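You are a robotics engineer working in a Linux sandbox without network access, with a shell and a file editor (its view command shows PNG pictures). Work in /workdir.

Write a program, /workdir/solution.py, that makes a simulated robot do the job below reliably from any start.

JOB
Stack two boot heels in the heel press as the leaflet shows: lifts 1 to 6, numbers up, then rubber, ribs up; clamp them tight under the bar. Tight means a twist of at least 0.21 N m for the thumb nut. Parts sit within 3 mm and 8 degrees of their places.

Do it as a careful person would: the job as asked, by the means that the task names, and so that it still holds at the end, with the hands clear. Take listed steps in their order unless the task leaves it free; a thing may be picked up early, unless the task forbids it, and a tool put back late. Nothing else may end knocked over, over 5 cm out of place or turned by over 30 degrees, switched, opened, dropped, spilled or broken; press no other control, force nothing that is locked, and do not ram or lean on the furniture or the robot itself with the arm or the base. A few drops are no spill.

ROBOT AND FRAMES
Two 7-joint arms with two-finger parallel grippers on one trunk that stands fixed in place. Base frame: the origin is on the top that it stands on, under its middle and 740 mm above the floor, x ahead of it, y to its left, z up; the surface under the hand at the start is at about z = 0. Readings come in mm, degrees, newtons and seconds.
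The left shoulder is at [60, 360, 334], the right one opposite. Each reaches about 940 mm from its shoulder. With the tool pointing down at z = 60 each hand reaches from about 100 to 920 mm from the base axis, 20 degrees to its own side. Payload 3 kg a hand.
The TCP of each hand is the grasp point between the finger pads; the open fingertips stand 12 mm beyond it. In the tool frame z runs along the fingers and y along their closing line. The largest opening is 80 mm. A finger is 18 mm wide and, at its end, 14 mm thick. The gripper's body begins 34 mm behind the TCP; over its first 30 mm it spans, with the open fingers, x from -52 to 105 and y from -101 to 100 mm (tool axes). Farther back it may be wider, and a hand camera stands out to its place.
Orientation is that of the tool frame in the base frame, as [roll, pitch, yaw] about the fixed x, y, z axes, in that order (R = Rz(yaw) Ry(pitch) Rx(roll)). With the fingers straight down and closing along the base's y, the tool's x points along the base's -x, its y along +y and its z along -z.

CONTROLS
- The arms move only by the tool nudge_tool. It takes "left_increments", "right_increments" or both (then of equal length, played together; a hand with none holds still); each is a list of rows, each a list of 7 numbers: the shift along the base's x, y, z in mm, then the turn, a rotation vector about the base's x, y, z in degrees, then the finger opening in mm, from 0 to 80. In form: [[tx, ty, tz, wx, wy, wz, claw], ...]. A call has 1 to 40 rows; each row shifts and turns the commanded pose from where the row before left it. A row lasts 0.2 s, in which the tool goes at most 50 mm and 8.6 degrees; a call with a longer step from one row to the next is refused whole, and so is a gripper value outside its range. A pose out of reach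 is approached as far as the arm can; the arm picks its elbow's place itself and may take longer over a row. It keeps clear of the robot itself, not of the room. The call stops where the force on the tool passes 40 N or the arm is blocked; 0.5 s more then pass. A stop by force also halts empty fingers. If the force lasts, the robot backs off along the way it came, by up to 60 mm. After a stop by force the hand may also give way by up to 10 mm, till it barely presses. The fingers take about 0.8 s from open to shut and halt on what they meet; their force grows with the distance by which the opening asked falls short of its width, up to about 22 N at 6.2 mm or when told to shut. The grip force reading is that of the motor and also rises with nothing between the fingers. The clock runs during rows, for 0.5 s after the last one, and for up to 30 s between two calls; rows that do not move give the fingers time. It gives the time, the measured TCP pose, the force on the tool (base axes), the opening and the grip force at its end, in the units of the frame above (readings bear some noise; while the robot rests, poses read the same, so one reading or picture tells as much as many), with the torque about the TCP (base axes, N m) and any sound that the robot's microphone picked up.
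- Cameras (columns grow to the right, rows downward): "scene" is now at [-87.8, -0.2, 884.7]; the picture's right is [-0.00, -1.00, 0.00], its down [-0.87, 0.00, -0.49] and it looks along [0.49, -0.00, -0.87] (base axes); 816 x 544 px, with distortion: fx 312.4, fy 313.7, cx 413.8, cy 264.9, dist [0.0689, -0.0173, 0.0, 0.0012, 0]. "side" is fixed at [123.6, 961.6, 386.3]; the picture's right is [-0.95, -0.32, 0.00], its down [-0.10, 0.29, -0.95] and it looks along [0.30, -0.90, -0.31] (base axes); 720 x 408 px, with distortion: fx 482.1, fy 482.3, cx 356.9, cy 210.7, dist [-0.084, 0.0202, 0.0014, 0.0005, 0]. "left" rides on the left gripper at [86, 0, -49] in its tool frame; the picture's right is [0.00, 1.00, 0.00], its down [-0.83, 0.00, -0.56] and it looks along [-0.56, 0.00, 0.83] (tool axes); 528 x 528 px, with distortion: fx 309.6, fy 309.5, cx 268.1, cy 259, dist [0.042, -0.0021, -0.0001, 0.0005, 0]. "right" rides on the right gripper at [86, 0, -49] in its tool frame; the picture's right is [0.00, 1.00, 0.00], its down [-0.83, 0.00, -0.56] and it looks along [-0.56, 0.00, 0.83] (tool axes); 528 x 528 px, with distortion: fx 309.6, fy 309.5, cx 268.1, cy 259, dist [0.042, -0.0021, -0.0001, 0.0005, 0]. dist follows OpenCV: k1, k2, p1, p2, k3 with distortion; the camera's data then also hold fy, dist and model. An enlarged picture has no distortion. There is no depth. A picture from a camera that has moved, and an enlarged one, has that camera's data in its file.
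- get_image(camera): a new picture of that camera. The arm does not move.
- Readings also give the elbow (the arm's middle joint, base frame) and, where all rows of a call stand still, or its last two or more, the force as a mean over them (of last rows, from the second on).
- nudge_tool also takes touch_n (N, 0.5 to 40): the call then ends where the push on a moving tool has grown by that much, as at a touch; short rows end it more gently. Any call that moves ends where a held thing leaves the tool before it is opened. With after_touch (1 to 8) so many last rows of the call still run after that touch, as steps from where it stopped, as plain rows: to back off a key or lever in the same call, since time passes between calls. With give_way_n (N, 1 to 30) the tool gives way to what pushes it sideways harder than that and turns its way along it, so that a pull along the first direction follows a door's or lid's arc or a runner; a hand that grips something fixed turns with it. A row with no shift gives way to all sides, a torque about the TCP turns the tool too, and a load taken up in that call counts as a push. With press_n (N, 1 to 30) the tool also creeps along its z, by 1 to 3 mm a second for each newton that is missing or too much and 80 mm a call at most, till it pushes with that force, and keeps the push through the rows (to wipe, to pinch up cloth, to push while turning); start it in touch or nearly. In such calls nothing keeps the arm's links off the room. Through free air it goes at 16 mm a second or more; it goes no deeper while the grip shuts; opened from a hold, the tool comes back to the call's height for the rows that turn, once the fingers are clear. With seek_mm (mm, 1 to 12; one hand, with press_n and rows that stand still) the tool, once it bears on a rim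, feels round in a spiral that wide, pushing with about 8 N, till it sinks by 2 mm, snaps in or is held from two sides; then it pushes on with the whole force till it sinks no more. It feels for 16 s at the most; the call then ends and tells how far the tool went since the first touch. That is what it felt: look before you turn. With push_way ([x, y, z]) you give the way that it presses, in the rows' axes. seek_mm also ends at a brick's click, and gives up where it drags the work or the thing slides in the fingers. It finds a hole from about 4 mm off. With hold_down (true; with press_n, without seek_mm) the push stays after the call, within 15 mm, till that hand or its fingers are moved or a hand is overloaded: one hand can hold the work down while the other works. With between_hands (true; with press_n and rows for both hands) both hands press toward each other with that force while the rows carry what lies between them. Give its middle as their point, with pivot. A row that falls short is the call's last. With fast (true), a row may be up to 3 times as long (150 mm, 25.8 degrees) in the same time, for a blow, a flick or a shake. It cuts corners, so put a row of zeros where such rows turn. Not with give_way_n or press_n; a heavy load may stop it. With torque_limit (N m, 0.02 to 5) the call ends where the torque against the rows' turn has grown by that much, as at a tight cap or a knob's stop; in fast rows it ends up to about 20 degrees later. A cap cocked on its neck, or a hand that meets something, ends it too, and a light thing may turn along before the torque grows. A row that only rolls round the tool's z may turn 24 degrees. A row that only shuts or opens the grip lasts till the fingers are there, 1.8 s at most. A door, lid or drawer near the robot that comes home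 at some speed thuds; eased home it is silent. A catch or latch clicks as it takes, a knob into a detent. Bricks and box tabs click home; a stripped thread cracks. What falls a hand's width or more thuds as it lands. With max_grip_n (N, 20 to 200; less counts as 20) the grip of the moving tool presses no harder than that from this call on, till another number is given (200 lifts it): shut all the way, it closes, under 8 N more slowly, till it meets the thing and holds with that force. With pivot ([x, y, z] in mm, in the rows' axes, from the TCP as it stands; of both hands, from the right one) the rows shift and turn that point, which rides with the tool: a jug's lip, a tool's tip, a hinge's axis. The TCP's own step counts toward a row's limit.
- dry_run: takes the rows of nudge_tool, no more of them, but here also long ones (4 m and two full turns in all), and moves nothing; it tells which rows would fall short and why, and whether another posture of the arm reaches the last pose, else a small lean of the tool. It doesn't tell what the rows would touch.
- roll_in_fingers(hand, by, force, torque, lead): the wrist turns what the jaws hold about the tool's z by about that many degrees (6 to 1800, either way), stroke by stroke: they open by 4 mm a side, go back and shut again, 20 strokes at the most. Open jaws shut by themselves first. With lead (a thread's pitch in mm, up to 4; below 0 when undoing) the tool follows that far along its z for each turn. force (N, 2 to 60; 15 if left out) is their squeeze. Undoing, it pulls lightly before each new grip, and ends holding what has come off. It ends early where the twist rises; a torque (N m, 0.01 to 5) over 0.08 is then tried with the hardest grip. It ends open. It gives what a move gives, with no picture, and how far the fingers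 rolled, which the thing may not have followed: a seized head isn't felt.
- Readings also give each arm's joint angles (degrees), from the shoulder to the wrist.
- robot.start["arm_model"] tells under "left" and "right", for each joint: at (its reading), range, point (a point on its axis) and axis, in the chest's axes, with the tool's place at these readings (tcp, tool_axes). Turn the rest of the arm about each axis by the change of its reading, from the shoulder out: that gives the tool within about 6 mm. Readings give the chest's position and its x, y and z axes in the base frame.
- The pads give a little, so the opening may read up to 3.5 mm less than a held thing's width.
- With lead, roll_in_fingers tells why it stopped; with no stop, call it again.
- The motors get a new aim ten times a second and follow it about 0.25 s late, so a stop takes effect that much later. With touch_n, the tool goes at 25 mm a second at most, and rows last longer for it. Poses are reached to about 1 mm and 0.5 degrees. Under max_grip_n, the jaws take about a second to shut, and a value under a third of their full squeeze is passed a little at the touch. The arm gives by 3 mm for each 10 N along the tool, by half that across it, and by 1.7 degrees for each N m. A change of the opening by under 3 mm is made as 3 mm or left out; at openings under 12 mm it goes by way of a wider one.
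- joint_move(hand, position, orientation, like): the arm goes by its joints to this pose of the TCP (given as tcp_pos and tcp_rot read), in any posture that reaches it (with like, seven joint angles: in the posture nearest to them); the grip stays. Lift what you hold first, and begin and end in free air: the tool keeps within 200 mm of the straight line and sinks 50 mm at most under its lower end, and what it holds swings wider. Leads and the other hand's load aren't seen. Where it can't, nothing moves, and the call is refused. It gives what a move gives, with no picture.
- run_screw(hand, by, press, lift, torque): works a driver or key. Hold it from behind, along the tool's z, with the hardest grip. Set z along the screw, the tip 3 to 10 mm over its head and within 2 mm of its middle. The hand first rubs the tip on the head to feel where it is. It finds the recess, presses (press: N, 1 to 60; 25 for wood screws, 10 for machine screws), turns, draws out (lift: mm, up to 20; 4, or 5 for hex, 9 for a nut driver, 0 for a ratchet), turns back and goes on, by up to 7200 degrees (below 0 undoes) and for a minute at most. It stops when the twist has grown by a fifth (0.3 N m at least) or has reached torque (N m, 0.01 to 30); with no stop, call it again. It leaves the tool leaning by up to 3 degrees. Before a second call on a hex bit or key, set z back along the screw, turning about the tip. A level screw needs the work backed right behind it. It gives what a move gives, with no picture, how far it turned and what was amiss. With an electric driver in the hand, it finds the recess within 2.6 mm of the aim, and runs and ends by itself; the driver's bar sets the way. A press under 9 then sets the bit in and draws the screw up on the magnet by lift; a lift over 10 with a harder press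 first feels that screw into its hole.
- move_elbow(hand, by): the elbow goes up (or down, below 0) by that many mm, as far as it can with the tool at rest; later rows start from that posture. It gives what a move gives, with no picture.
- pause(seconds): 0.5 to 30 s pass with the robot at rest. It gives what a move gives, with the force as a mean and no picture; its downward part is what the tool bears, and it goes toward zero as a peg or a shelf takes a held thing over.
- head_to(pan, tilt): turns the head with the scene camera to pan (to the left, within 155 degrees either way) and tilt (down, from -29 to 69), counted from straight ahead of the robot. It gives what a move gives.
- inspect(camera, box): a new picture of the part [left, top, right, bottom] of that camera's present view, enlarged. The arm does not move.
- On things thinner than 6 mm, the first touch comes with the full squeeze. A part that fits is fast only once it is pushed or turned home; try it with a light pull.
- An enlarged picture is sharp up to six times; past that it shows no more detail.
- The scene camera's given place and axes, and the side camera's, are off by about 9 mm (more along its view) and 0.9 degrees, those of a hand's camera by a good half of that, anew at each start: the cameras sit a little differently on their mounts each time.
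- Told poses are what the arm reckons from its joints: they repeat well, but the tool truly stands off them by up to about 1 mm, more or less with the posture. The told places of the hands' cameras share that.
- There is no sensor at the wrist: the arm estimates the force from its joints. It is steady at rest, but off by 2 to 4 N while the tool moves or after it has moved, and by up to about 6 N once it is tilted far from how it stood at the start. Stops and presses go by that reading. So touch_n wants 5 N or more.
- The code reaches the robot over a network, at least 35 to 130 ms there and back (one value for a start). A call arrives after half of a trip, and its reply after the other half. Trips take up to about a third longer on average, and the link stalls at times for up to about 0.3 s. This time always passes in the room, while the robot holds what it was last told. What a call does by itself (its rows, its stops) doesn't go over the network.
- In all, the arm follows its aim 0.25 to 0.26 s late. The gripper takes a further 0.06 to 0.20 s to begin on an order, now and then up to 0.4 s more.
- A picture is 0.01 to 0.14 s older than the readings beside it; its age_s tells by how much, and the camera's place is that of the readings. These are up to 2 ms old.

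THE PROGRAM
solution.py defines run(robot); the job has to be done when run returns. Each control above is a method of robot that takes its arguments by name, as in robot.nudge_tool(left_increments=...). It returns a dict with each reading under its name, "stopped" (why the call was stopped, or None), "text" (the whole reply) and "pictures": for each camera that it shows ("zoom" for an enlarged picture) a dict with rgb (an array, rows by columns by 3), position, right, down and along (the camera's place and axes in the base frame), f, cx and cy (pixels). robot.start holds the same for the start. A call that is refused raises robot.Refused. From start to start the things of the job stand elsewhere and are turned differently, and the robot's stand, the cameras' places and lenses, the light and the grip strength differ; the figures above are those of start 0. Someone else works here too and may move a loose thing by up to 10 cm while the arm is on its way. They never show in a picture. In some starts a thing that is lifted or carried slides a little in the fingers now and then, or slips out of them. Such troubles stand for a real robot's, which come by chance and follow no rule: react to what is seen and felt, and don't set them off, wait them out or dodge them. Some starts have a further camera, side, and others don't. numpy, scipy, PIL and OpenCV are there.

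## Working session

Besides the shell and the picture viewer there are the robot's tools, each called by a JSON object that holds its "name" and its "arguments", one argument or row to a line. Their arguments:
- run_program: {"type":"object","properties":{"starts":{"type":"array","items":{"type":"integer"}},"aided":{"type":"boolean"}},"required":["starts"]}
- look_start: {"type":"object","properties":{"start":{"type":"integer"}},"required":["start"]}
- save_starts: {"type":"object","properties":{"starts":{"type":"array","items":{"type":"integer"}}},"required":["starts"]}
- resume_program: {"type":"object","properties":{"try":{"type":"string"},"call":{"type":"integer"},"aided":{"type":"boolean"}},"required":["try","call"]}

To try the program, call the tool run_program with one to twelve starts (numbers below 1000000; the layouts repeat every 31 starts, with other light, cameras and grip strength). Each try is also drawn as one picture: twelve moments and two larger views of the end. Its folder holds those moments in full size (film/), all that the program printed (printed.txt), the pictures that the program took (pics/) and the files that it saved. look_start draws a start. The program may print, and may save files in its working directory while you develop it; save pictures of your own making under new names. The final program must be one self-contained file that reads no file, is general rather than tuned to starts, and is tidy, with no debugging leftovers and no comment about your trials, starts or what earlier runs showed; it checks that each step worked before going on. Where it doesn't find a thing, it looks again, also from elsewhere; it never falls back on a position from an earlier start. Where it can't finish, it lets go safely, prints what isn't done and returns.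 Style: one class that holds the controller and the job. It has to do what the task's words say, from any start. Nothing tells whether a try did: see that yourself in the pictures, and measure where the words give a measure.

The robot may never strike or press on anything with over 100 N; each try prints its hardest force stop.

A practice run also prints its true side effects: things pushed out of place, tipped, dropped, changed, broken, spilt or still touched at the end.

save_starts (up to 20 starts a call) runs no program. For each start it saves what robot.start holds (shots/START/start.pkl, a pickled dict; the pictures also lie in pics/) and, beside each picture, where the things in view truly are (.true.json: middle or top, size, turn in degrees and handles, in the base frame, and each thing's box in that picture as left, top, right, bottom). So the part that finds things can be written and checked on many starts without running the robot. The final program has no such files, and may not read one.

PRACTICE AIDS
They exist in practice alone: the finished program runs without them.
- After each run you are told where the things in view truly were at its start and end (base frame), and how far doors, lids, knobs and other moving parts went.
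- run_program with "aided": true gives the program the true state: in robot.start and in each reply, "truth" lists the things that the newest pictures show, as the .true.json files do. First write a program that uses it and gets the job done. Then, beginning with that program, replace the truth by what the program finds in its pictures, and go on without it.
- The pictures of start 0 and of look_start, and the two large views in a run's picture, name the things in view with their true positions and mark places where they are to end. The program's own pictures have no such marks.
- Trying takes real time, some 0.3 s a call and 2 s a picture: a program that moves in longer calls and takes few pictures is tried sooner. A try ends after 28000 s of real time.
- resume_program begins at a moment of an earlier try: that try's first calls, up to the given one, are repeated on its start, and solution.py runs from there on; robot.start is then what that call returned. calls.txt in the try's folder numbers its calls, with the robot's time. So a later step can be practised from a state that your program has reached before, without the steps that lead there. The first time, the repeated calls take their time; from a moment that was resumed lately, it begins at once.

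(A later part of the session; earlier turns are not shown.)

{"name": "run_program", "arguments": {
  "starts": [15,44,12,17]
}}

```text
start 15: the program ran to its end; ended at 505 s after 260 calls; force stops 0; side effects: none; picture: runs/035_start15/film.png
truly, at the start (base frame, mm): heel press middle [223.0, 104.0, 44.0], turned -97.0 degrees; heel lift middle [170.0, 295.0, 4.0], turned -88.0 degrees; heel lift middle [361.0, -249.0, 4.0], turned -109.0 degrees; heel lift middle [166.0, -100.0, 4.0], turned -65.0 degrees; heel lift middle [353.0, 271.0, 4.0], turned -99.0 degrees; heel lift middle [251.0, -205.0, 4.0], turned -64.0 degrees; heel lift middle [422.0, 418.0, 4.0], turned -88.0 degrees; heel lift middle [272.0, -86.0, 4.0], turned -72.0 degrees; heel lift middle [249.0, 285.0, 4.0], turned -94.0 degrees; heel lift middle [428.0, -13.0, 4.0], turned -85.0 degrees; heel lift middle [303.0, 410.0, 4.0], turned -87.0 degrees; heel lift middle [464.0, 292.0, 4.0], turned -108.0 degrees; heel lift middle [485.0, -90.0, 4.0], turned -79.0 degrees; rubber top piece middle [446.0, 213.0, 3.0], turned -93.0 degrees; rubber top piece middle [359.0, -71.0, 3.0], turned -90.0 degrees; clamp bar middle [352.0, 102.0, 6.0], turned -89.0 degrees
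truly, at the end (base frame, mm): heel press middle [223.0, 104.0, 44.0], turned -97.0 degrees; heel lift middle [234.0, 144.0, 18.0], turned -98.0 degrees; heel lift middle [222.0, 61.0, 18.0], turned -97.0 degrees; heel lift middle [166.0, -100.0, 4.0], turned -65.0 degrees; heel lift middle [353.0, 271.0, 4.0], turned -99.0 degrees; heel lift middle [251.0, -205.0, 4.0], turned -64.0 degrees; heel lift middle [422.0, 418.0, 4.0], turned -88.0 degrees; heel lift middle [272.0, -86.0, 4.0], turned -72.0 degrees; heel lift middle [249.0, 285.0, 4.0], turned -94.0 degrees; heel lift middle [428.0, -13.0, 4.0], turned -85.0 degrees; heel lift middle [303.0, 410.0, 4.0], turned -87.0 degrees; heel lift middle [464.0, 292.0, 4.0], turned -108.0 degrees; heel lift middle [361.0, -215.0, 4.0], turned -180.0 degrees; rubber top piece middle [446.0, 213.0, 3.0], turned -93.0 degrees; rubber top piece middle [343.0, -156.0, 3.0], turned -2.0 degrees; clamp bar middle [352.0, 102.0, 6.0], turned -89.0 degrees
placed 4
calls 260 pictures 65 real 418 cpu 58 MB 351

start 44: the program ran to its end; ended at 1078 s after 556 calls; force stops 0; side effects: none; picture: runs/035_start44/film.png
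truly, at the start (base frame, mm): heel press middle [246.0, 100.0, 44.0], turned -97.0 degrees; heel lift middle [182.0, 394.0, 4.0], turned -115.0 degrees; heel lift middle [448.0, -214.0, 4.0], turned -121.0 degrees; heel lift middle [143.0, -77.0, 4.0], turned -69.0 degrees; heel lift middle [348.0, 276.0, 4.0], turned -86.0 degrees; heel lift middle [243.0, -163.0, 4.0], turned -93.0 degrees; heel lift middle [461.0, 410.0, 4.0], turned -106.0 degrees; heel lift middle [320.0, -86.0, 4.0], turned -76.0 degrees; heel lift middle [138.0, 179.0, 4.0], turned -101.0 degrees; heel lift middle [466.0, 11.0, 4.0], turned -112.0 degrees; heel lift middle [306.0, 389.0, 4.0], turned -112.0 degrees; heel lift middle [452.0, 266.0, 4.0], turned -103.0 degrees; heel lift middle [395.0, -86.0, 4.0], turned -89.0 degrees; rubber top piece middle [427.0, 169.0, 3.0], turned -95.0 degrees; rubber top piece middle [319.0, -208.0, 3.0], turned -129.0 degrees; clamp bar middle [346.0, 84.0, 6.0], turned -93.0 degrees
truly, at the end (base frame, mm): heel press middle [246.0, 99.0, 44.0], turned -97.0 degrees; heel lift middle [257.0, 140.0, 18.0], turned -98.0 degrees; heel lift middle [246.0, 57.0, 18.0], turned -98.0 degrees; heel lift middle [143.0, -77.0, 4.0], turned -69.0 degrees; heel lift middle [348.0, 276.0, 4.0], turned -86.0 degrees; heel lift middle [243.0, -163.0, 4.0], turned -93.0 degrees; heel lift middle [461.0, 410.0, 4.0], turned -106.0 degrees; heel lift middle [320.0, -86.0, 4.0], turned -76.0 degrees; heel lift middle [138.0, 179.0, 4.0], turned -101.0 degrees; heel lift middle [466.0, 11.0, 4.0], turned -112.0 degrees; heel lift middle [306.0, 389.0, 4.0], turned -112.0 degrees; heel lift middle [452.0, 266.0, 4.0], turned -103.0 degrees; heel lift middle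 [360.0, -160.0, 4.0], turned 90.0 degrees; rubber top piece middle [427.0, 169.0, 3.0], turned -95.0 degrees; rubber top piece middle [411.0, -210.0, 3.0], turned 90.0 degrees; clamp bar middle [346.0, 84.0, 6.0], turned -93.0 degrees
Trying again: the lift 1 slipped out of the fingers.
Trying again: the lift 1 is no longer where it lay.
Trying again: the lift 1 is no longer where it lay.
Trying again: the lift 1 is no longer where it lay.
Trying again: the lift 1 is no longer where it lay.
Trying again: the lift 1 is no longer where it lay.
Trying again: the lift 1 is no longer where it lay.
Trying again: the lift 1 is no longer where it lay.
Trying again: the lift 1 is no longer where it lay.
Trying again: the lift 1 is no longer where it lay.
Trying again: the lift 1 or the press has shifted.
placed 4
calls 556 pictures 190 real 980 cpu 261 MB 1149

start 12: the program ran to its end; ended at 785 s after 395 calls; force stops 0; side effects: none; picture: runs/035_start12/film.png
truly, at the start (base frame, mm): heel press middle [261.0, 97.0, 44.0], turned -88.0 degrees; heel lift middle [178.0, 403.0, 4.0], turned -74.0 degrees; heel lift middle [496.0, -181.0, 4.0], turned -121.0 degrees; heel lift middle [225.0, -73.0, 4.0], turned -106.0 degrees; heel lift middle [347.0, 283.0, 4.0], turned -65.0 degrees; heel lift middle [113.0, -113.0, 4.0], turned -62.0 degrees; heel lift middle [473.0, 387.0, 4.0], turned -85.0 degrees; heel lift middle [321.0, -65.0, 4.0], turned -84.0 degrees; heel lift middle [148.0, 239.0, 4.0], turned -97.0 degrees; heel lift middle [452.0, 0.0, 4.0], turned -128.0 degrees; heel lift middle [257.0, 314.0, 4.0], turned -79.0 degrees; heel lift middle [475.0, 279.0, 4.0], turned -108.0 degrees; heel lift middle [416.0, -80.0,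 4.0], turned -100.0 degrees; rubber top piece middle [422.0, 187.0, 3.0], turned -95.0 degrees; rubber top piece middle [242.0, -188.0, 3.0], turned -64.0 degrees; clamp bar middle [346.0, 97.0, 6.0], turned -90.0 degrees
truly, at the end (base frame, mm): heel press middle [261.0, 97.0, 44.0], turned -88.0 degrees; heel lift middle [177.0, 403.0, 4.0], turned -74.0 degrees; heel lift middle [269.0, 55.0, 18.0], turned -88.0 degrees; heel lift middle [225.0, -73.0, 4.0], turned -106.0 degrees; heel lift middle [347.0, 283.0, 4.0], turned -65.0 degrees; heel lift middle [113.0, -113.0, 4.0], turned -62.0 degrees; heel lift middle [473.0, 387.0, 4.0], turned -85.0 degrees; heel lift middle [321.0, -65.0, 4.0], turned -84.0 degrees; heel lift middle [148.0, 239.0, 4.0], turned -97.0 degrees; heel lift middle [452.0, 0.0, 4.0], turned -128.0 degrees; heel lift middle [257.0, 314.0, 4.0], turned -79.0 degrees; heel lift middle [475.0, 279.0, 4.0], turned -108.0 degrees; heel lift middle [416.0, -80.0, 4.0], turned -100.0 degrees; rubber top piece middle [422.0, 187.0, 3.0], turned -95.0 degrees; rubber top piece middle [242.0, -188.0, 3.0], turned -64.0 degrees; clamp bar middle [346.0, 97.0, 6.0], turned -90.0 degrees
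Traceback (most recent call last):
  File "solution.py", line 1569, in run
    (EXPERIMENT or HeelPressJob.run)(job)
    ~~~~~~~~~~~~~~~~~~~~~~~~~~~~~~~~^^^^^
  File "solution.py", line 1583, in EXPERIMENT
    checkpoint(job); job.persist(job.fill, seat)
                     ~~~~~~~~~~~^^^^^^^^^^^^^^^^
  File "solution.py", line 1483, in persist
    raise RuntimeError(trouble or "a part does not stay in its place")
RuntimeError: a part does not stay in its place

calls 395 pictures 163 real 738 cpu 241 MB 1196

start 17: the program ran to its end; ended at 435 s after 192 calls; force stops 0; side effects: none; picture: runs/035_start17/film.png
truly, at the start (base frame, mm): heel press middle [221.0, 312.0, 44.0], turned -103.0 degrees; heel lift middle [140.0, 550.0, 4.0], turned -99.0 degrees; heel lift middle [468.0, 31.0, 4.0], turned -82.0 degrees; heel lift middle [224.0, 104.0, 4.0], turned -93.0 degrees; heel lift middle [338.0, 482.0, 4.0], turned -90.0 degrees; heel lift middle [257.0, -11.0, 4.0], turned -73.0 degrees; heel lift middle [433.0, 558.0, 4.0], turned -101.0 degrees; heel lift middle [349.0, 120.0, 4.0], turned -98.0 degrees; heel lift middle [244.0, 514.0, 4.0], turned -60.0 degrees; heel lift middle [485.0, 228.0, 4.0], turned -108.0 degrees; heel lift middle [332.0, 602.0, 4.0], turned -114.0 degrees; heel lift middle [448.0, 456.0, 4.0], turned -105.0 degrees; heel lift middle [461.0, 120.0, 4.0], turned -82.0 degrees; rubber top piece middle [499.0, 356.0, 3.0], turned -86.0 degrees; rubber top piece middle [340.0, -2.0, 3.0], turned -117.0 degrees; clamp bar middle [341.0, 279.0, 6.0], turned -83.0 degrees
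truly, at the end (base frame, mm): heel press middle [221.0, 311.0, 44.0], turned -103.0 degrees; heel lift middle [236.0, 350.0, 18.0], turned -103.0 degrees; heel lift middle [216.0, 269.0, 18.0], turned -104.0 degrees; heel lift middle [224.0, 104.0, 4.0], turned -93.0 degrees; heel lift middle [338.0, 482.0, 4.0], turned -90.0 degrees; heel lift middle [257.0, -11.0, 4.0], turned -73.0 degrees; heel lift middle [433.0, 558.0, 4.0], turned -101.0 degrees; heel lift middle [349.0, 120.0, 4.0], turned -98.0 degrees; heel lift middle [244.0, 514.0, 4.0], turned -60.0 degrees; heel lift middle [485.0, 228.0, 4.0], turned -108.0 degrees; heel lift middle [332.0, 602.0, 4.0], turned -114.0 degrees; heel lift middle [448.0, 456.0, 4.0], turned -105.0 degrees; heel lift middle [461.0, 120.0, 4.0], turned -82.0 degrees; rubber top piece middle [499.0, 356.0, 3.0], turned -86.0 degrees; rubber top piece middle [340.0, -2.0, 3.0], turned -117.0 degrees; clamp bar middle [341.0, 279.0, 6.0], turned -83.0 degrees
placed 4
calls 192 pictures 68 real 481 cpu 199 MB 431
```

```bash
cd /workdir/dev; ls; cat brief.sh; cat sl.sh; wc -l src/*.py; ls /workdir/tries | tail -20
```

```text
base.py
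brief.sh
build.py
cams4.pkl
col.py
conv.py
e1.py
e10.py
e11.py
e12.py
e13.py
e14.py
e2.py
e3.py
e4.py
e5.py
e6.py
e7.py
e8.py
e9.py
ed.py
geo.py
he4.pkl
kin.py
leaf.pkl
leaf.py
lib.py
m1.py
m2.py
m3.py
m4.py
m5.py
m6.py
m7.py
mont.py
mp.py
nutpos.py
nuts.pkl
p1.py
plan_test.py
pt.sh
rt.py
s14.pkl
s17.pkl
s1714.pkl
show.py
show2.py
sl.sh
src
src_bak1
src_bak2
t.py
why.py
# one-line digest of each try of a run
for d in /workdir/runs/$1*; do echo "== $(basename $d) $(tail -1 $d/printed.txt)"; python3 - $d <<'PY'
import sys,re
o=[]; last=None
for l in open(sys.argv[1]+'/notes.txt'):
    w=l.split()
    if len(w)<2: continue
    if w[1]=='plan':
        m=re.search(r'\] (left|right) ([\d.]+) \d (\w+)?',l); o.append(f" {w[3] if w[2]=='lift' else w[2][0].upper()}{m[1][0]}{float(m[2]):.0f}"+{'direct':'','slide':'~'}.get(m[3],'>'))
    elif w[1]=='thread': o.append('.')
    elif w[1]=='seek': o.append('s')
    elif w[1]=='handover': o.append(' FLIP')
    elif w[1]=='room': o.append(' ROOM')
    elif w[1]=='strokes': o.append(f" S{w[3][0]}")
    elif w[1]=='twist': o.append('!' if float(w[4])>0.23 else '')
    elif w[1]=='TROUBLE':
        t=' '.join(w[2:])[:110]; o.append('+' if t==last and o[-1][-1] in '}+' else f" {{{w[0]} {t}}}"); last=t
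    elif w[1]=='REFUSED': o.append(' REF')
print(''.join(o))
PY
done
# sl.sh RUN_START from to [f = with fits]
awk -F'[][]' -v a=$2 -v b=$3 '$2>=a && $2<=b' /workdir/runs/${1:0:3}_start${1:4}/notes.txt | { [ -n "$4" ] && cat || grep -v 'fit#'; } | sed 's/  */ /g; s/\[ /[/g; s/ \]/]/g' | cut -c1-150
  436 src/a_head.py
 1077 src/b_job.py
   63 src/z_dev.py
 1576 totalls: cannot access '/workdir/tries': No such file or directory
```

```bash
cd /workdir/dev; cat src/a_head.py
```

```text
"""Stacks two boot heels in the heel press and clamps them under the bar.

Lengths are in mm and angles in degrees; a pose is a 4 x 4 matrix. A thing's frame lies in the
middle of its underside, with y toward the round end of a heel.
"""
import re
from functools import cache
from itertools import islice, product
from types import SimpleNamespace as Record

import cv2
import numpy as np
from numpy.linalg import inv, norm
from scipy.optimize import least_squares
from scipy.sparse.csgraph import dijkstra
from scipy.spatial.distance import cdist
from scipy.spatial.transform import Rotation

UP = np.array([0.0, 0.0, 1.0])


# ---------------------------------------------------------------------------- geometry

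def pose(shift=(0, 0, 0), turn=(0, 0, 0)):
    """The pose, or array of poses, with this shift and rotation vector."""
    shift, turn = np.broadcast_arrays(np.array(shift, float), np.array(turn, float))
    turns = Rotation.from_rotvec(np.array(turn).reshape(-1, 3), degrees=True)
    result = np.tile(np.eye(4), shift.shape[:-1] + (1, 1))
    result[..., :3, :3] = turns.as_matrix().reshape(shift.shape + (3,))
    result[..., :3, 3] = shift
    return result


def turn_of(frame):
    return Rotation.from_matrix(frame[..., :3, :3]).as_rotvec(degrees=True)


def near(first, second, distance, angle):
    """Whether two poses are no more than this distance and angle apart."""
    between = inv(first) @ second
    return norm(between[:3, 3]) <= distance and norm(turn_of(between)) <= angle


def raised(frame, height):
    return pose(height * UP) @ frame


def carry(frame, points):
    """Points given in a frame, as seen from outside it."""
    return points @ np.swapaxes(frame[..., :3, :3], -1, -2) + frame[..., None, :3, 3]


def grid(*ranges):
    """All combinations of values; each range is (half span, step), or 0 for none."""
    values = [np.arange(-r[0], r[0] + r[1] / 2, r[1]) if r else [0.0] for r in ranges]
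    return np.stack(np.meshgrid(*values), -1).reshape(-1, len(ranges))


def scattered(frames, favourite, spacing, number=5):
    """Up to so many of the poses, well apart, those nearest to a favourite point first."""
    chosen = []
    for frame in sorted(frames, key=lambda frame: norm(frame[:3, 3] - favourite)):
        if len(chosen) < number and all(norm(frame - other) > spacing for other in chosen):
            chosen.append(frame)
    return chosen


def box(centre, half, rounding=0.0, frame=np.eye(4), skin=0.0):
    """A box whose upright edges are rounded, with a skin round it that is to stay free."""
    return Record(frame=frame @ pose(centre), half=np.array(half, float), rounding=rounding, skin=skin)


def gaps(boxes, centres, radii):
    """The least distance from spheres (centres: ... x n x 3) to the boxes."""
    least = np.full(centres.shape[:-2], np.inf)
    for solid in boxes:
        beyond = abs(carry(inv(solid.frame), centres)) - solid.half
        aside = norm(np.maximum(beyond[..., :2] + solid.rounding, 0), axis=-1) - solid.rounding
        distance = np.hypot(np.maximum(aside, 0), np.maximum(beyond[..., 2], 0)) - radii
        least = np.minimum(least, distance.min(-1) - solid.skin)
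    return least


def trace(corners, spacing, closed=True):
    """Evenly spaced points along a polygon, each with its direction (n x 2 x 3)."""
    corners = np.array([*corners, corners[0]] if closed else corners, float)
    sides = np.diff(corners, axis=0)
    ends = np.cumsum(norm(sides, axis=1))
    number = round(ends[-1] / spacing)
    along = (np.arange(number) + 0.5) * ends[-1] / number
    side = np.searchsorted(ends, along)
    directions = sides[side] / norm(sides[side], axis=1, keepdims=True)
    return np.stack([corners[side + 1] - directions * (ends[side] - along)[:, None], directions], 1)


def circle(x, y, z, radius):
    angles = np.radians(np.arange(0, 360, 5))
    return [(x + radius * np.cos(a), y + radius * np.sin(a), z) for a in angles]


def rectangle(length, width, z=0):
    return [(x * length / 2, y * width / 2, z) for x, y in ((1, -1), (1, 1), (-1, 1), (-1, -1))]


def heel_outline(width, length):
    angles = np.radians(np.arange(0, 181, 3))
    arc = [(width / 2 * np.cos(a), length * (0.515 * np.sin(a) - 0.015), 0) for a in angles]
    return np.array([(0.48 * width, -length / 2, 0), *arc, (-0.48 * width, -length / 2, 0)])


# ---------------------------------------------------------------------------- the things

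PLATE_TOP, PIN_TOP, STUD_TOP = 14.0, 61.0, 89.0
HEEL_X, FLAT_EDGE_Y, PIN_X, PIN_INSET = 42.0, -26.0, 12.0, 13.0
STUD_X, STUD_Y = 98.0, -6.0
LEAFLET_SLOPE = 59.0
HEEL = ["lift 1", "lift 2", "lift 3", "lift 4", "lift 5", "lift 6", "rubber"]
NO_EDGES = np.zeros((0, 2, 3))


def shape(size, rim=NO_EDGES, holes=(), lines=NO_EDGES, colour=None):
    """A thing's size and edges: its lower rim, the holes in its top and its printed lines."""
    holes = [trace(circle(x, y, size[2], radius), radius / 2) for x, y, radius in holes]
    return Record(size=np.array(size, float), rim=rim, holes=np.concatenate([NO_EDGES, *holes]),
                  lines=lines, colour=colour)


def heel_shape(level):
    width, length, rubber = 58 - 2.6 * level, 62 - 3.0 * level, HEEL[level] == "rubber"
    holes = [(side * PIN_X, PIN_INSET - length / 2, 2.6) for side in (-1, 1)]
    return shape((width, length, 5 if rubber else 7), trace(heel_outline(width, length), 2), holes,
                 colour="black" if rubber else ("brown", "tan")[level % 2])


def press_shape():
    """The plate, and both sides of its white outlines, each with the white on its left."""
    lines = []
    for side in (-1, 1):
        middle = (side * HEEL_X, FLAT_EDGE_Y + 31, PLATE_TOP)
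        lines.append(trace(heel_outline(59.8, 63.8) + middle, 4))
        lines.append(trace(heel_outline(56.2, 60.2)[::-1] + middle, 4))
    return shape((232, 96, PLATE_TOP), trace(rectangle(231.7, 95.7, 2), 3), lines=np.concatenate(lines))


def leaflet_shape():
    """The frames round the leaflet's pictures, on a page that leans back."""
    rules = [((x, 7, 0), (x, 266, 0)) for x in np.linspace(-201.3, 201.3, 5)]
    rules += [((-201, y, 0), (201, y, 0)) for y in np.linspace(7.2, 266.3, 4)]
    lines = np.concatenate([trace(rule, 18, closed=False) for rule in rules])
    return shape((420, 297, 0), lines=lines @ pose(turn=(LEAFLET_SLOPE, 0, 0))[:3, :3].T)


SHAPES = {kind: heel_shape(level) for level, kind in enumerate(HEEL)} | {
    "bar": shape((228, 34, 12), trace(rectangle(228, 34), 3), [(-STUD_X, 0, 5), (STUD_X, 0, 5)]),
    "nut": shape((30, 30, 14), trace(circle(0, 0, 4, 14.6), 1.5), [(0, 0, 4.3)], colour="yellow"),
    "press": press_shape(),
    "leaflet": leaflet_shape(),
}
TONES = {"brown": (-1.0, 0.35, 0.27), "tan": (-0.3, 0.25, 0.41), "black": (-1.43, 0.0, 0.0),
         "yellow": (-0.45, 0.27, 1.12)}
RIM, CREASE, HOLE, LINE = range(4)


def edges(kind, eye):
    """The edges of a thing that show from a point in its frame, and the sort of each."""
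    model = SHAPES[kind]
    top = model.rim.copy()
    top[:, 0, 2] = model.size[2]
    facing = (np.cross(top[:, 1], UP) * (eye - top[:, 0])).sum(1) > 0
    groups = [np.where(facing[:, None, None], model.rim, top), top[facing], model.holes, model.lines]
    return np.concatenate(groups), np.repeat([RIM, CREASE, HOLE, LINE], [len(g) for g in groups])


def body(kind, frame):
    """The box round a loose thing."""
    half = SHAPES[kind].size / 2
    return box(half * UP, half, half[0] if kind == "nut" else 2, frame)


# ---------------------------------------------------------------------------- the arms

HANDS = ("left", "right")
OTHER = {"left": "right", "right": "left"}
MIRROR = {"left": np.diag([1.0, -1, 1, 1]), "right": np.eye(4)}
SHOULDER = (60, -360, 334)
LINKS = [pose((a, 0, 0), (twist, 0, 0)) @ pose((0, 0, d)) for a, twist, d in (
    (0, 0, 0), (0, -90, 0), (0, 90, 316), (82.5, 90, 0), (-82.5, -90, 384), (0, 90, 0), (88, 90, 0))]
TOOL_LENGTH = 207
JOINT_SIGN = np.array([1, 1, 1, -1, 1, -1, 1])
JOINT_ZERO = np.array([0, 0, 0, 0, 0, 180, 180])
JOINT_LOW = np.array([-164, -99, -164, 6, -164, -33, -209]) + 4
JOINT_HIGH = np.array([164, 99, 164, 174, 164, 179, 119]) - 4
ARM_BASES = [box((60, y, 0), (88, 88, 144), 88, skin=12) for y in (-355, 355)]
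PARKED = np.array([(turn, -12, -60 - turn, 130, 0, 62, -20.0) for turn in (-80, -35, 10, -125)])


def beads(link, first, last, radius, number=1):
    return [(link, *centre, radius) for centre in np.linspace(first, last, number)]


ARM_SPHERES = np.array(
    beads(0, (0, 0, -290), (0, 0, -290), 76) + beads(0, (0, 0, -190), (0, 0, -40), 58, 5)
    + beads(1, (0, 0, -70), (0, 0, 70), 60, 4) + beads(1, (0, -70, 0), (0, -200, 0), 58, 4)
    + beads(2, (0, 0, -90), (50, 0, -30), 58, 2)
    + beads(3, (0, 0, -55), (0, 0, 55), 58, 3) + beads(3, (-60, 50, 0), (-82, 170, 0), 58, 4)
    + beads(4, (0, 65, -160), (0, 90, -60), 36, 4) + beads(4, (0, 0, 0), (0, 80, 0), 50, 3)
    + beads(5, (88, -35, 0), (88, 35, 0), 46, 3) + beads(5, (44, 0, 0), (44, 0, 0), 46))
HAND_SPHERES = np.array(
    beads(7, (0, 0, -130), (0, 0, -130), 46) + beads(7, (-58, 0, -125), (-58, 0, -125), 30)
    + beads(7, (0, -74, -78), (0, 74, -78), 31, 7)
    + [bead for x in (-1, 1) for bead in beads(7, (9 * x, -86, -60), (9 * x, 86, -60), 17, 11)
       + beads(7, (10 * x, -91, -44), (10 * x, 91, -44), 11, 16)]
    + [bead for x in (-32, -47) for bead in beads(7, (x, -18, -52), (x, 18, -52), 8, 4)]
    + beads(7, (96, 0, -65), (96, 0, -65), 18) + beads(7, (35, 0, -85), (66, 0, -74), 12, 2))
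WRIST_SPHERES = HAND_SPHERES[:, 4] > 17
FINGER_SPHERES = np.array([(7, x, 7.5, z, 7.5) for x in (-2, 2) for z in (4.5, -4)]
                          + [(7, 0, 11, -12, 10), (7, 0, 15, -22, 12), (7, 0, 15, -30, 12)])


def gripper_spheres(opening):
    finger = FINGER_SPHERES + (0, 0, opening / 2, 0, 0)
    return np.r_[HAND_SPHERES, finger, finger * (1, 1, -1, 1, 1)]


def link_step(index, angles):
    """A link's frame, seen from the link before it, at these angles about its own z."""
    return LINKS[index] @ pose(turn=np.multiply.outer(angles, UP))


def link_frames(joints):
    """The right arm's seven link frames and its tool frame; the left arm is its mirror image."""
    frames = [pose(SHOULDER)]
    for index, angles in enumerate((joints * JOINT_SIGN + JOINT_ZERO).T):
        frames.append(frames[-1] @ link_step(index, angles))
    return np.stack(frames[1:] + [frames[-1] @ pose(TOOL_LENGTH * UP)], -3)


def tool_at(hand, joints):
    return MIRROR[hand] @ link_frames(joints)[..., 7, :, :] @ MIRROR[hand]


def arm_spheres(hand, joints, spheres):
    """Where spheres that ride on the links stand at these joint angles."""
    frames = link_frames(joints)[..., spheres[:, 0].astype(int), :3, :]
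    centres = np.einsum("...nij,nj->...ni", frames[..., :3], spheres[:, 1:4]) + frames[..., 3]
    return centres @ MIRROR[hand][:3, :3]


def solve_joints(hand, tool):
    """Postures some degrees apart that put the tool at a pose, found by sweeping the last joint."""
    flange = inv(pose(SHOULDER)) @ MIRROR[hand] @ tool @ MIRROR[hand] @ pose(-TOOL_LENGTH * UP)
    seventh, branch = grid((180, 0.75), (1, 2)).T
    wrist = flange @ inv(link_step(6, seventh))
    shoulder = inv(wrist)[:, :3, 3]
    bends = np.arange(-180.0, -27)
    forearm = inv(LINKS[2] @ link_step(3, bends) @ LINKS[4])[:, :3, 3]
    fourth, across, along = (np.interp(norm(shoulder, axis=1), norm(forearm, axis=1), values, 0, 0)
                             for values in (bends, forearm[:, 0], forearm[:, 2]))
    cosine = along / np.hypot(*shoulder[:, :2].T)
    sixth = np.degrees(np.arctan2(*shoulder[:, :2].T) + branch * np.arccos(np.clip(cosine, -1, 1)))
    x, y, _ = carry(link_step(5, sixth), shoulder[:, None])[:, 0].T * across
    fifth = np.degrees(np.arctan2(-y, x))
    upper = wrist @ inv(link_step(3, fourth) @ link_step(4, fifth) @ link_step(5, sixth))
    angles = np.c_[Rotation.from_matrix(upper[:, :3, :3]).as_euler("ZYZ", degrees=True),
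                   fourth, fifth, sixth, seventh][abs(cosine) < 1]
    angles = np.r_[angles, angles * (1, -1, 1, 1, 1, 1, 1) + (180, 0, 180, 0, 0, 0, 0)]
    joints = ((angles - JOINT_ZERO) * JOINT_SIGN - JOINT_LOW) % 360 + JOINT_LOW
    joints = joints[(joints < JOINT_HIGH).all(1)]
    return joints[np.unique(joints[:, ::2] // 14, axis=0, return_index=True)[1]]


# ---------------------------------------------------------------------------- pictures

def project(shot, points):
    """Pixels of points in a picture, and the mm that a pixel spans at each."""
    seen = carry(inv(shot.eye), points)
    depth = np.maximum(seen[..., 2:], 1)
    return seen[..., :2] / depth * shot.focal + shot.centre, depth[..., 0] / shot.focal


def project_edges(shot, frame, lines):
    """Pixels of edge points, the edges' normals there (to their right), and mm per pixel."""
    pixels, scale = project(shot, carry(frame, lines[:, 0]))
    along = project(shot, carry(frame, lines[:, 0] + 0.5 * lines[:, 1]))[0] - pixels
    along /= norm(along, axis=-1, keepdims=True) + 1e-9
    return pixels, along[..., ::-1] * (-1, 1), scale


def sample(image, pixels):
    """The image's values at a table of pixels."""
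    return cv2.remap(image, pixels.astype(np.float32), None, cv2.INTER_LINEAR,
                     borderMode=cv2.BORDER_REPLICATE)


def slopes(image, blur):
    smooth = cv2.GaussianBlur(image, None, blur)
    return [cv2.Sobel(smooth, -1, *order, scale=1 / 8) for order in ((1, 0), (0, 1))]


def visible(shot, points, blockers=()):
    """Which points lie in the picture with neither an arm nor a box in front of them."""
    pixels, _ = project(shot, points)
    shown = ((pixels > 4) & (pixels < np.array(shot.image.shape[1::-1]) - 5)).all(1)
    eye = shot.eye[:3, 3]
    rays = points - eye
    centres, radii = shot.spheres[:, :3] - eye, shot.spheres[:, 3]
    share = np.clip(rays @ centres.T / (rays ** 2).sum(1, keepdims=True), 0, 1)
    shown &= (norm(share[..., None] * rays[:, None] - centres, axis=2) > radii).all(1)
    for solid in blockers:
        start = carry(inv(solid.frame), eye[None])
        walls = np.array([-1, 1])[:, None, None] * (solid.half + 1.5)
        crossings = (walls - start) / (rays @ solid.frame[:3, :3] + 1e-9)
        enter, leave = crossings.min(0).max(1), crossings.max(0).min(1)
        shown &= (enter > leave) | (enter > 1) | (leave < 0)
    return shown


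def search(shot, kind, candidates, step):
    """The candidate pose at which a thing's edges run best along those of the picture."""
    middle = candidates[len(candidates) // 2]
    lines, sorts = edges(kind, carry(inv(middle), shot.eye[None, :3, 3]))
    lines = lines[(sorts != RIM) | (lines[:, 0, 2] == SHAPES[kind].size[2])]
    lines = lines[::1 + len(lines) // 130]
    blur = max(1.0, 0.4 * step / project(shot, middle[None, :3, 3])[1][0])
    dx, dy = slopes(np.log(shot.image + 20), blur)
    strength = (dx ** 2 + dy ** 2).sum(2) + (0.04 / blur) ** 2
    field = np.dstack([(dx ** 2 - dy ** 2).sum(2), (2 * dx * dy).sum(2)]) / strength[..., None]
    field[[0, -1]] = field[:, [0, -1]] = 0
    scores = []
    for some in np.array_split(candidates, 1 + len(candidates) // 2000):
        pixels, normals, _ = project_edges(shot, some, lines)
        found, (nx, ny) = sample(field, pixels), np.moveaxis(normals, -1, 0)
        scores.append((found[..., 0] * (nx ** 2 - ny ** 2) + found[..., 1] * 2 * nx * ny).mean(1))
    return candidates[np.concatenate(scores).argmax()]


def edges_near(shot, frame, lines, sorts, reach):
    """For each of a thing's edge points: the picture's edges across it (offsets in mm and
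    strengths), how fast a shift or turn of the thing moves it that way, and a pixel's size."""
    pixels, normals, scale = project_edges(shot, frame, lines)
    steps = np.linspace(-reach, reach, 61)
    spots = pixels[:, None] + (steps / scale[:, None])[..., None] * normals[:, None]
    dx, dy = (sample(slope, spots) for slope in shot.slopes)
    across = dx * normals[:, None, :1] + dy * normals[:, None, 1:]
    rise = (across ** 2).sum(2)
    before, here, after = rise[:, :-2], rise[:, 1:-1], rise[:, 2:]
    peak = (here > before) & (here >= after)
    peak &= (sorts != LINE)[:, None] | (across[:, 1:-1].sum(2) < 0)
    parallel = (rise / ((dx ** 2 + dy ** 2).sum(2) + 1e-9))[:, 1:-1] ** 3
    faint = (0.012 * (sample(shot.image, spots).mean((1, 2)) + 60)) ** 2
    strength = peak * parallel * here / (here + faint[:, None] + 0.1 * here.max(1, keepdims=True))
    bend = np.minimum(before - 2 * here + after, -1e-9)
    offsets = steps[1:-1] + peak * (before - after) / (2 * bend) * (steps[1] - steps[0])
    nudged = frame @ pose(0.05 * np.eye(6)[:, :3], 0.05 * np.eye(6)[:, 3:])
    moved = project(shot, carry(nudged, lines[:, 0]))[0] - pixels
    return offsets, strength, ((moved * normals).sum(2) * scale / 0.05).T, scale[:, None]


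def fit(shot, kind, guess, spread, blockers=(), reach=3.0):
    """Fits a thing's edges to a picture, from a guess that may be off by spread along and about
    its axes. Gives its pose, the share of its outline in sight, and how much of that and of
    its holes the picture bears out."""
    firmness, change = (np.array(spread) + 1e-6) ** -2, np.zeros(6)
    for width in (reach, reach / 2, 0.8, 0.5):
        frame = guess @ pose(change[:3], change[3:])
        lines, sorts = edges(kind, carry(inv(frame), shot.eye[None, :3, 3]))
        shown = visible(shot, carry(frame, lines[:, 0]), blockers)
        outline = (sorts == RIM) | (sorts == LINE)
        if not shown[outline].any():
            return Record(kind=kind, frame=guess, seen=0.0, match=0.0, holes=0.0)
        offsets, strength, rates, scale = edges_near(shot, frame, lines[shown], sorts[shown],
                                                     2 * width + 1)
        step = np.zeros(6)
        for tolerance in np.maximum(np.geomspace(width, width / 2, 6)[:, None, None], 0.7 * scale):
            belief = strength * np.exp(-0.5 * ((offsets - rates @ step[:, None]) / tolerance) ** 2)
            total = belief.sum(1) + 1e-9
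            weighted = rates.T * total / (total + 0.15) / (0.5 + tolerance[:, 0]) ** 2
            step = np.linalg.solve(weighted @ rates + np.diag(firmness),
                                   weighted @ ((belief * offsets).sum(1) / total) - firmness * change)
        change += step
    matched = ((abs(offsets - rates @ step[:, None]) < 0.35 + 0.7 * scale) & (strength > 0.25)).any(1)
    holes = matched[sorts[shown] == HOLE]
    return Record(kind=kind, frame=guess @ pose(change[:3], change[3:]), seen=shown[outline].mean(),
                  match=matched[outline[shown]].mean(), holes=holes.sum() / max(1, len(holes)))


def merit(found):
    return found.match + found.holes / 2


def around(frame, x=0, y=0, z=0, roll=0, pitch=0, yaw=0):
    """Poses round a frame; each range along or about its axes is (half span, step)."""
    offsets = grid(x, y, z, roll, pitch, yaw)
    return frame @ pose(offsets[:, :3], offsets[:, 3:])


def coloured_spots(shot, centre, span, blockers):
    """Middles of the patches on the table that are clearly redder or darker than it is."""
    side = np.arange(-span, span + 1, 2.0)
    points = np.dstack([*np.meshgrid(side + centre[0], side + centre[1]), np.full([len(side)] * 2, 8)])
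    pixels = project(shot, points)[0]
    inside = ((pixels > 0) & (pixels < shot.image.shape[1::-1])).all(2)
    if not inside.any():
        return []
    tones = np.log(sample(cv2.GaussianBlur(shot.image, None, 1.5), pixels) + 5)
    lit = inside & (tones.mean(2) >= np.median(tones.mean(2)[inside]))
    tones -= np.median(tones[lit], 0)
    patches = inside & ((tones[..., 0] - tones[..., 2] > 0.25) | (tones.max(2) < -0.8))
    patches = cv2.morphologyEx(patches.astype(np.uint8), cv2.MORPH_CLOSE, np.ones((4, 4)))
    depth = cv2.GaussianBlur(cv2.distanceTransform(patches, cv2.DIST_L2, 5) * 2, None, 1.5)
    peaks = points[(depth == cv2.dilate(depth, np.ones((21, 21)))) & (depth > 9) & (depth < 36)]
    return peaks[visible(shot, peaks, blockers)] * (1, 1, 0)


def colour_of(shot, centre, radius):
    """The name of a round patch's tone: its lightness, redness and yellowness against the table."""
    rings = np.array([circle(*centre, radius * share) for share in (0.6, 0.8, 1)]
                     + [circle(*centre, distance) for distance in (38, 44, 50)])
    tones = np.log(sample(shot.image, project(shot, rings)[0]) + 5).reshape(2, -1, 3)
    lit = tones[1][tones[1].mean(1) >= np.median(tones[1].mean(1))]
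    red, green, blue = np.median(tones[0], 0) - np.median(lit, 0)
    misses = {name: norm(np.subtract((green, red - green, green - blue), tone) * (0.4, 2, 1))
              for name, tone in TONES.items()}
    return min(misses, key=misses.get) if min(misses.values()) < 0.45 else "other"


def face_down(shot, found):
    """Whether a lift shows no number, or a rubber no ribs."""
    if found.kind not in HEEL:
        return False
    x, y = np.meshgrid(np.arange(-8, 8.1, 0.4), np.arange(-4, 15.1, 0.4))
    points = carry(found.frame, np.dstack([x, y, np.full(x.shape, SHAPES[found.kind].size[2])]))
    patch = np.log(sample(shot.image, project(shot, points)[0]).mean(2) + 5)
    patch, least = (patch.mean(1, keepdims=True), 0.018) if found.kind == "rubber" else (patch, 0.07)
    say("face", found.kind, (cv2.GaussianBlur(patch, None, 1) - cv2.GaussianBlur(patch, None, 6)).std() * 100.0) #DEV
    return (cv2.GaussianBlur(patch, None, 1) - cv2.GaussianBlur(patch, None, 6)).std() < least
```

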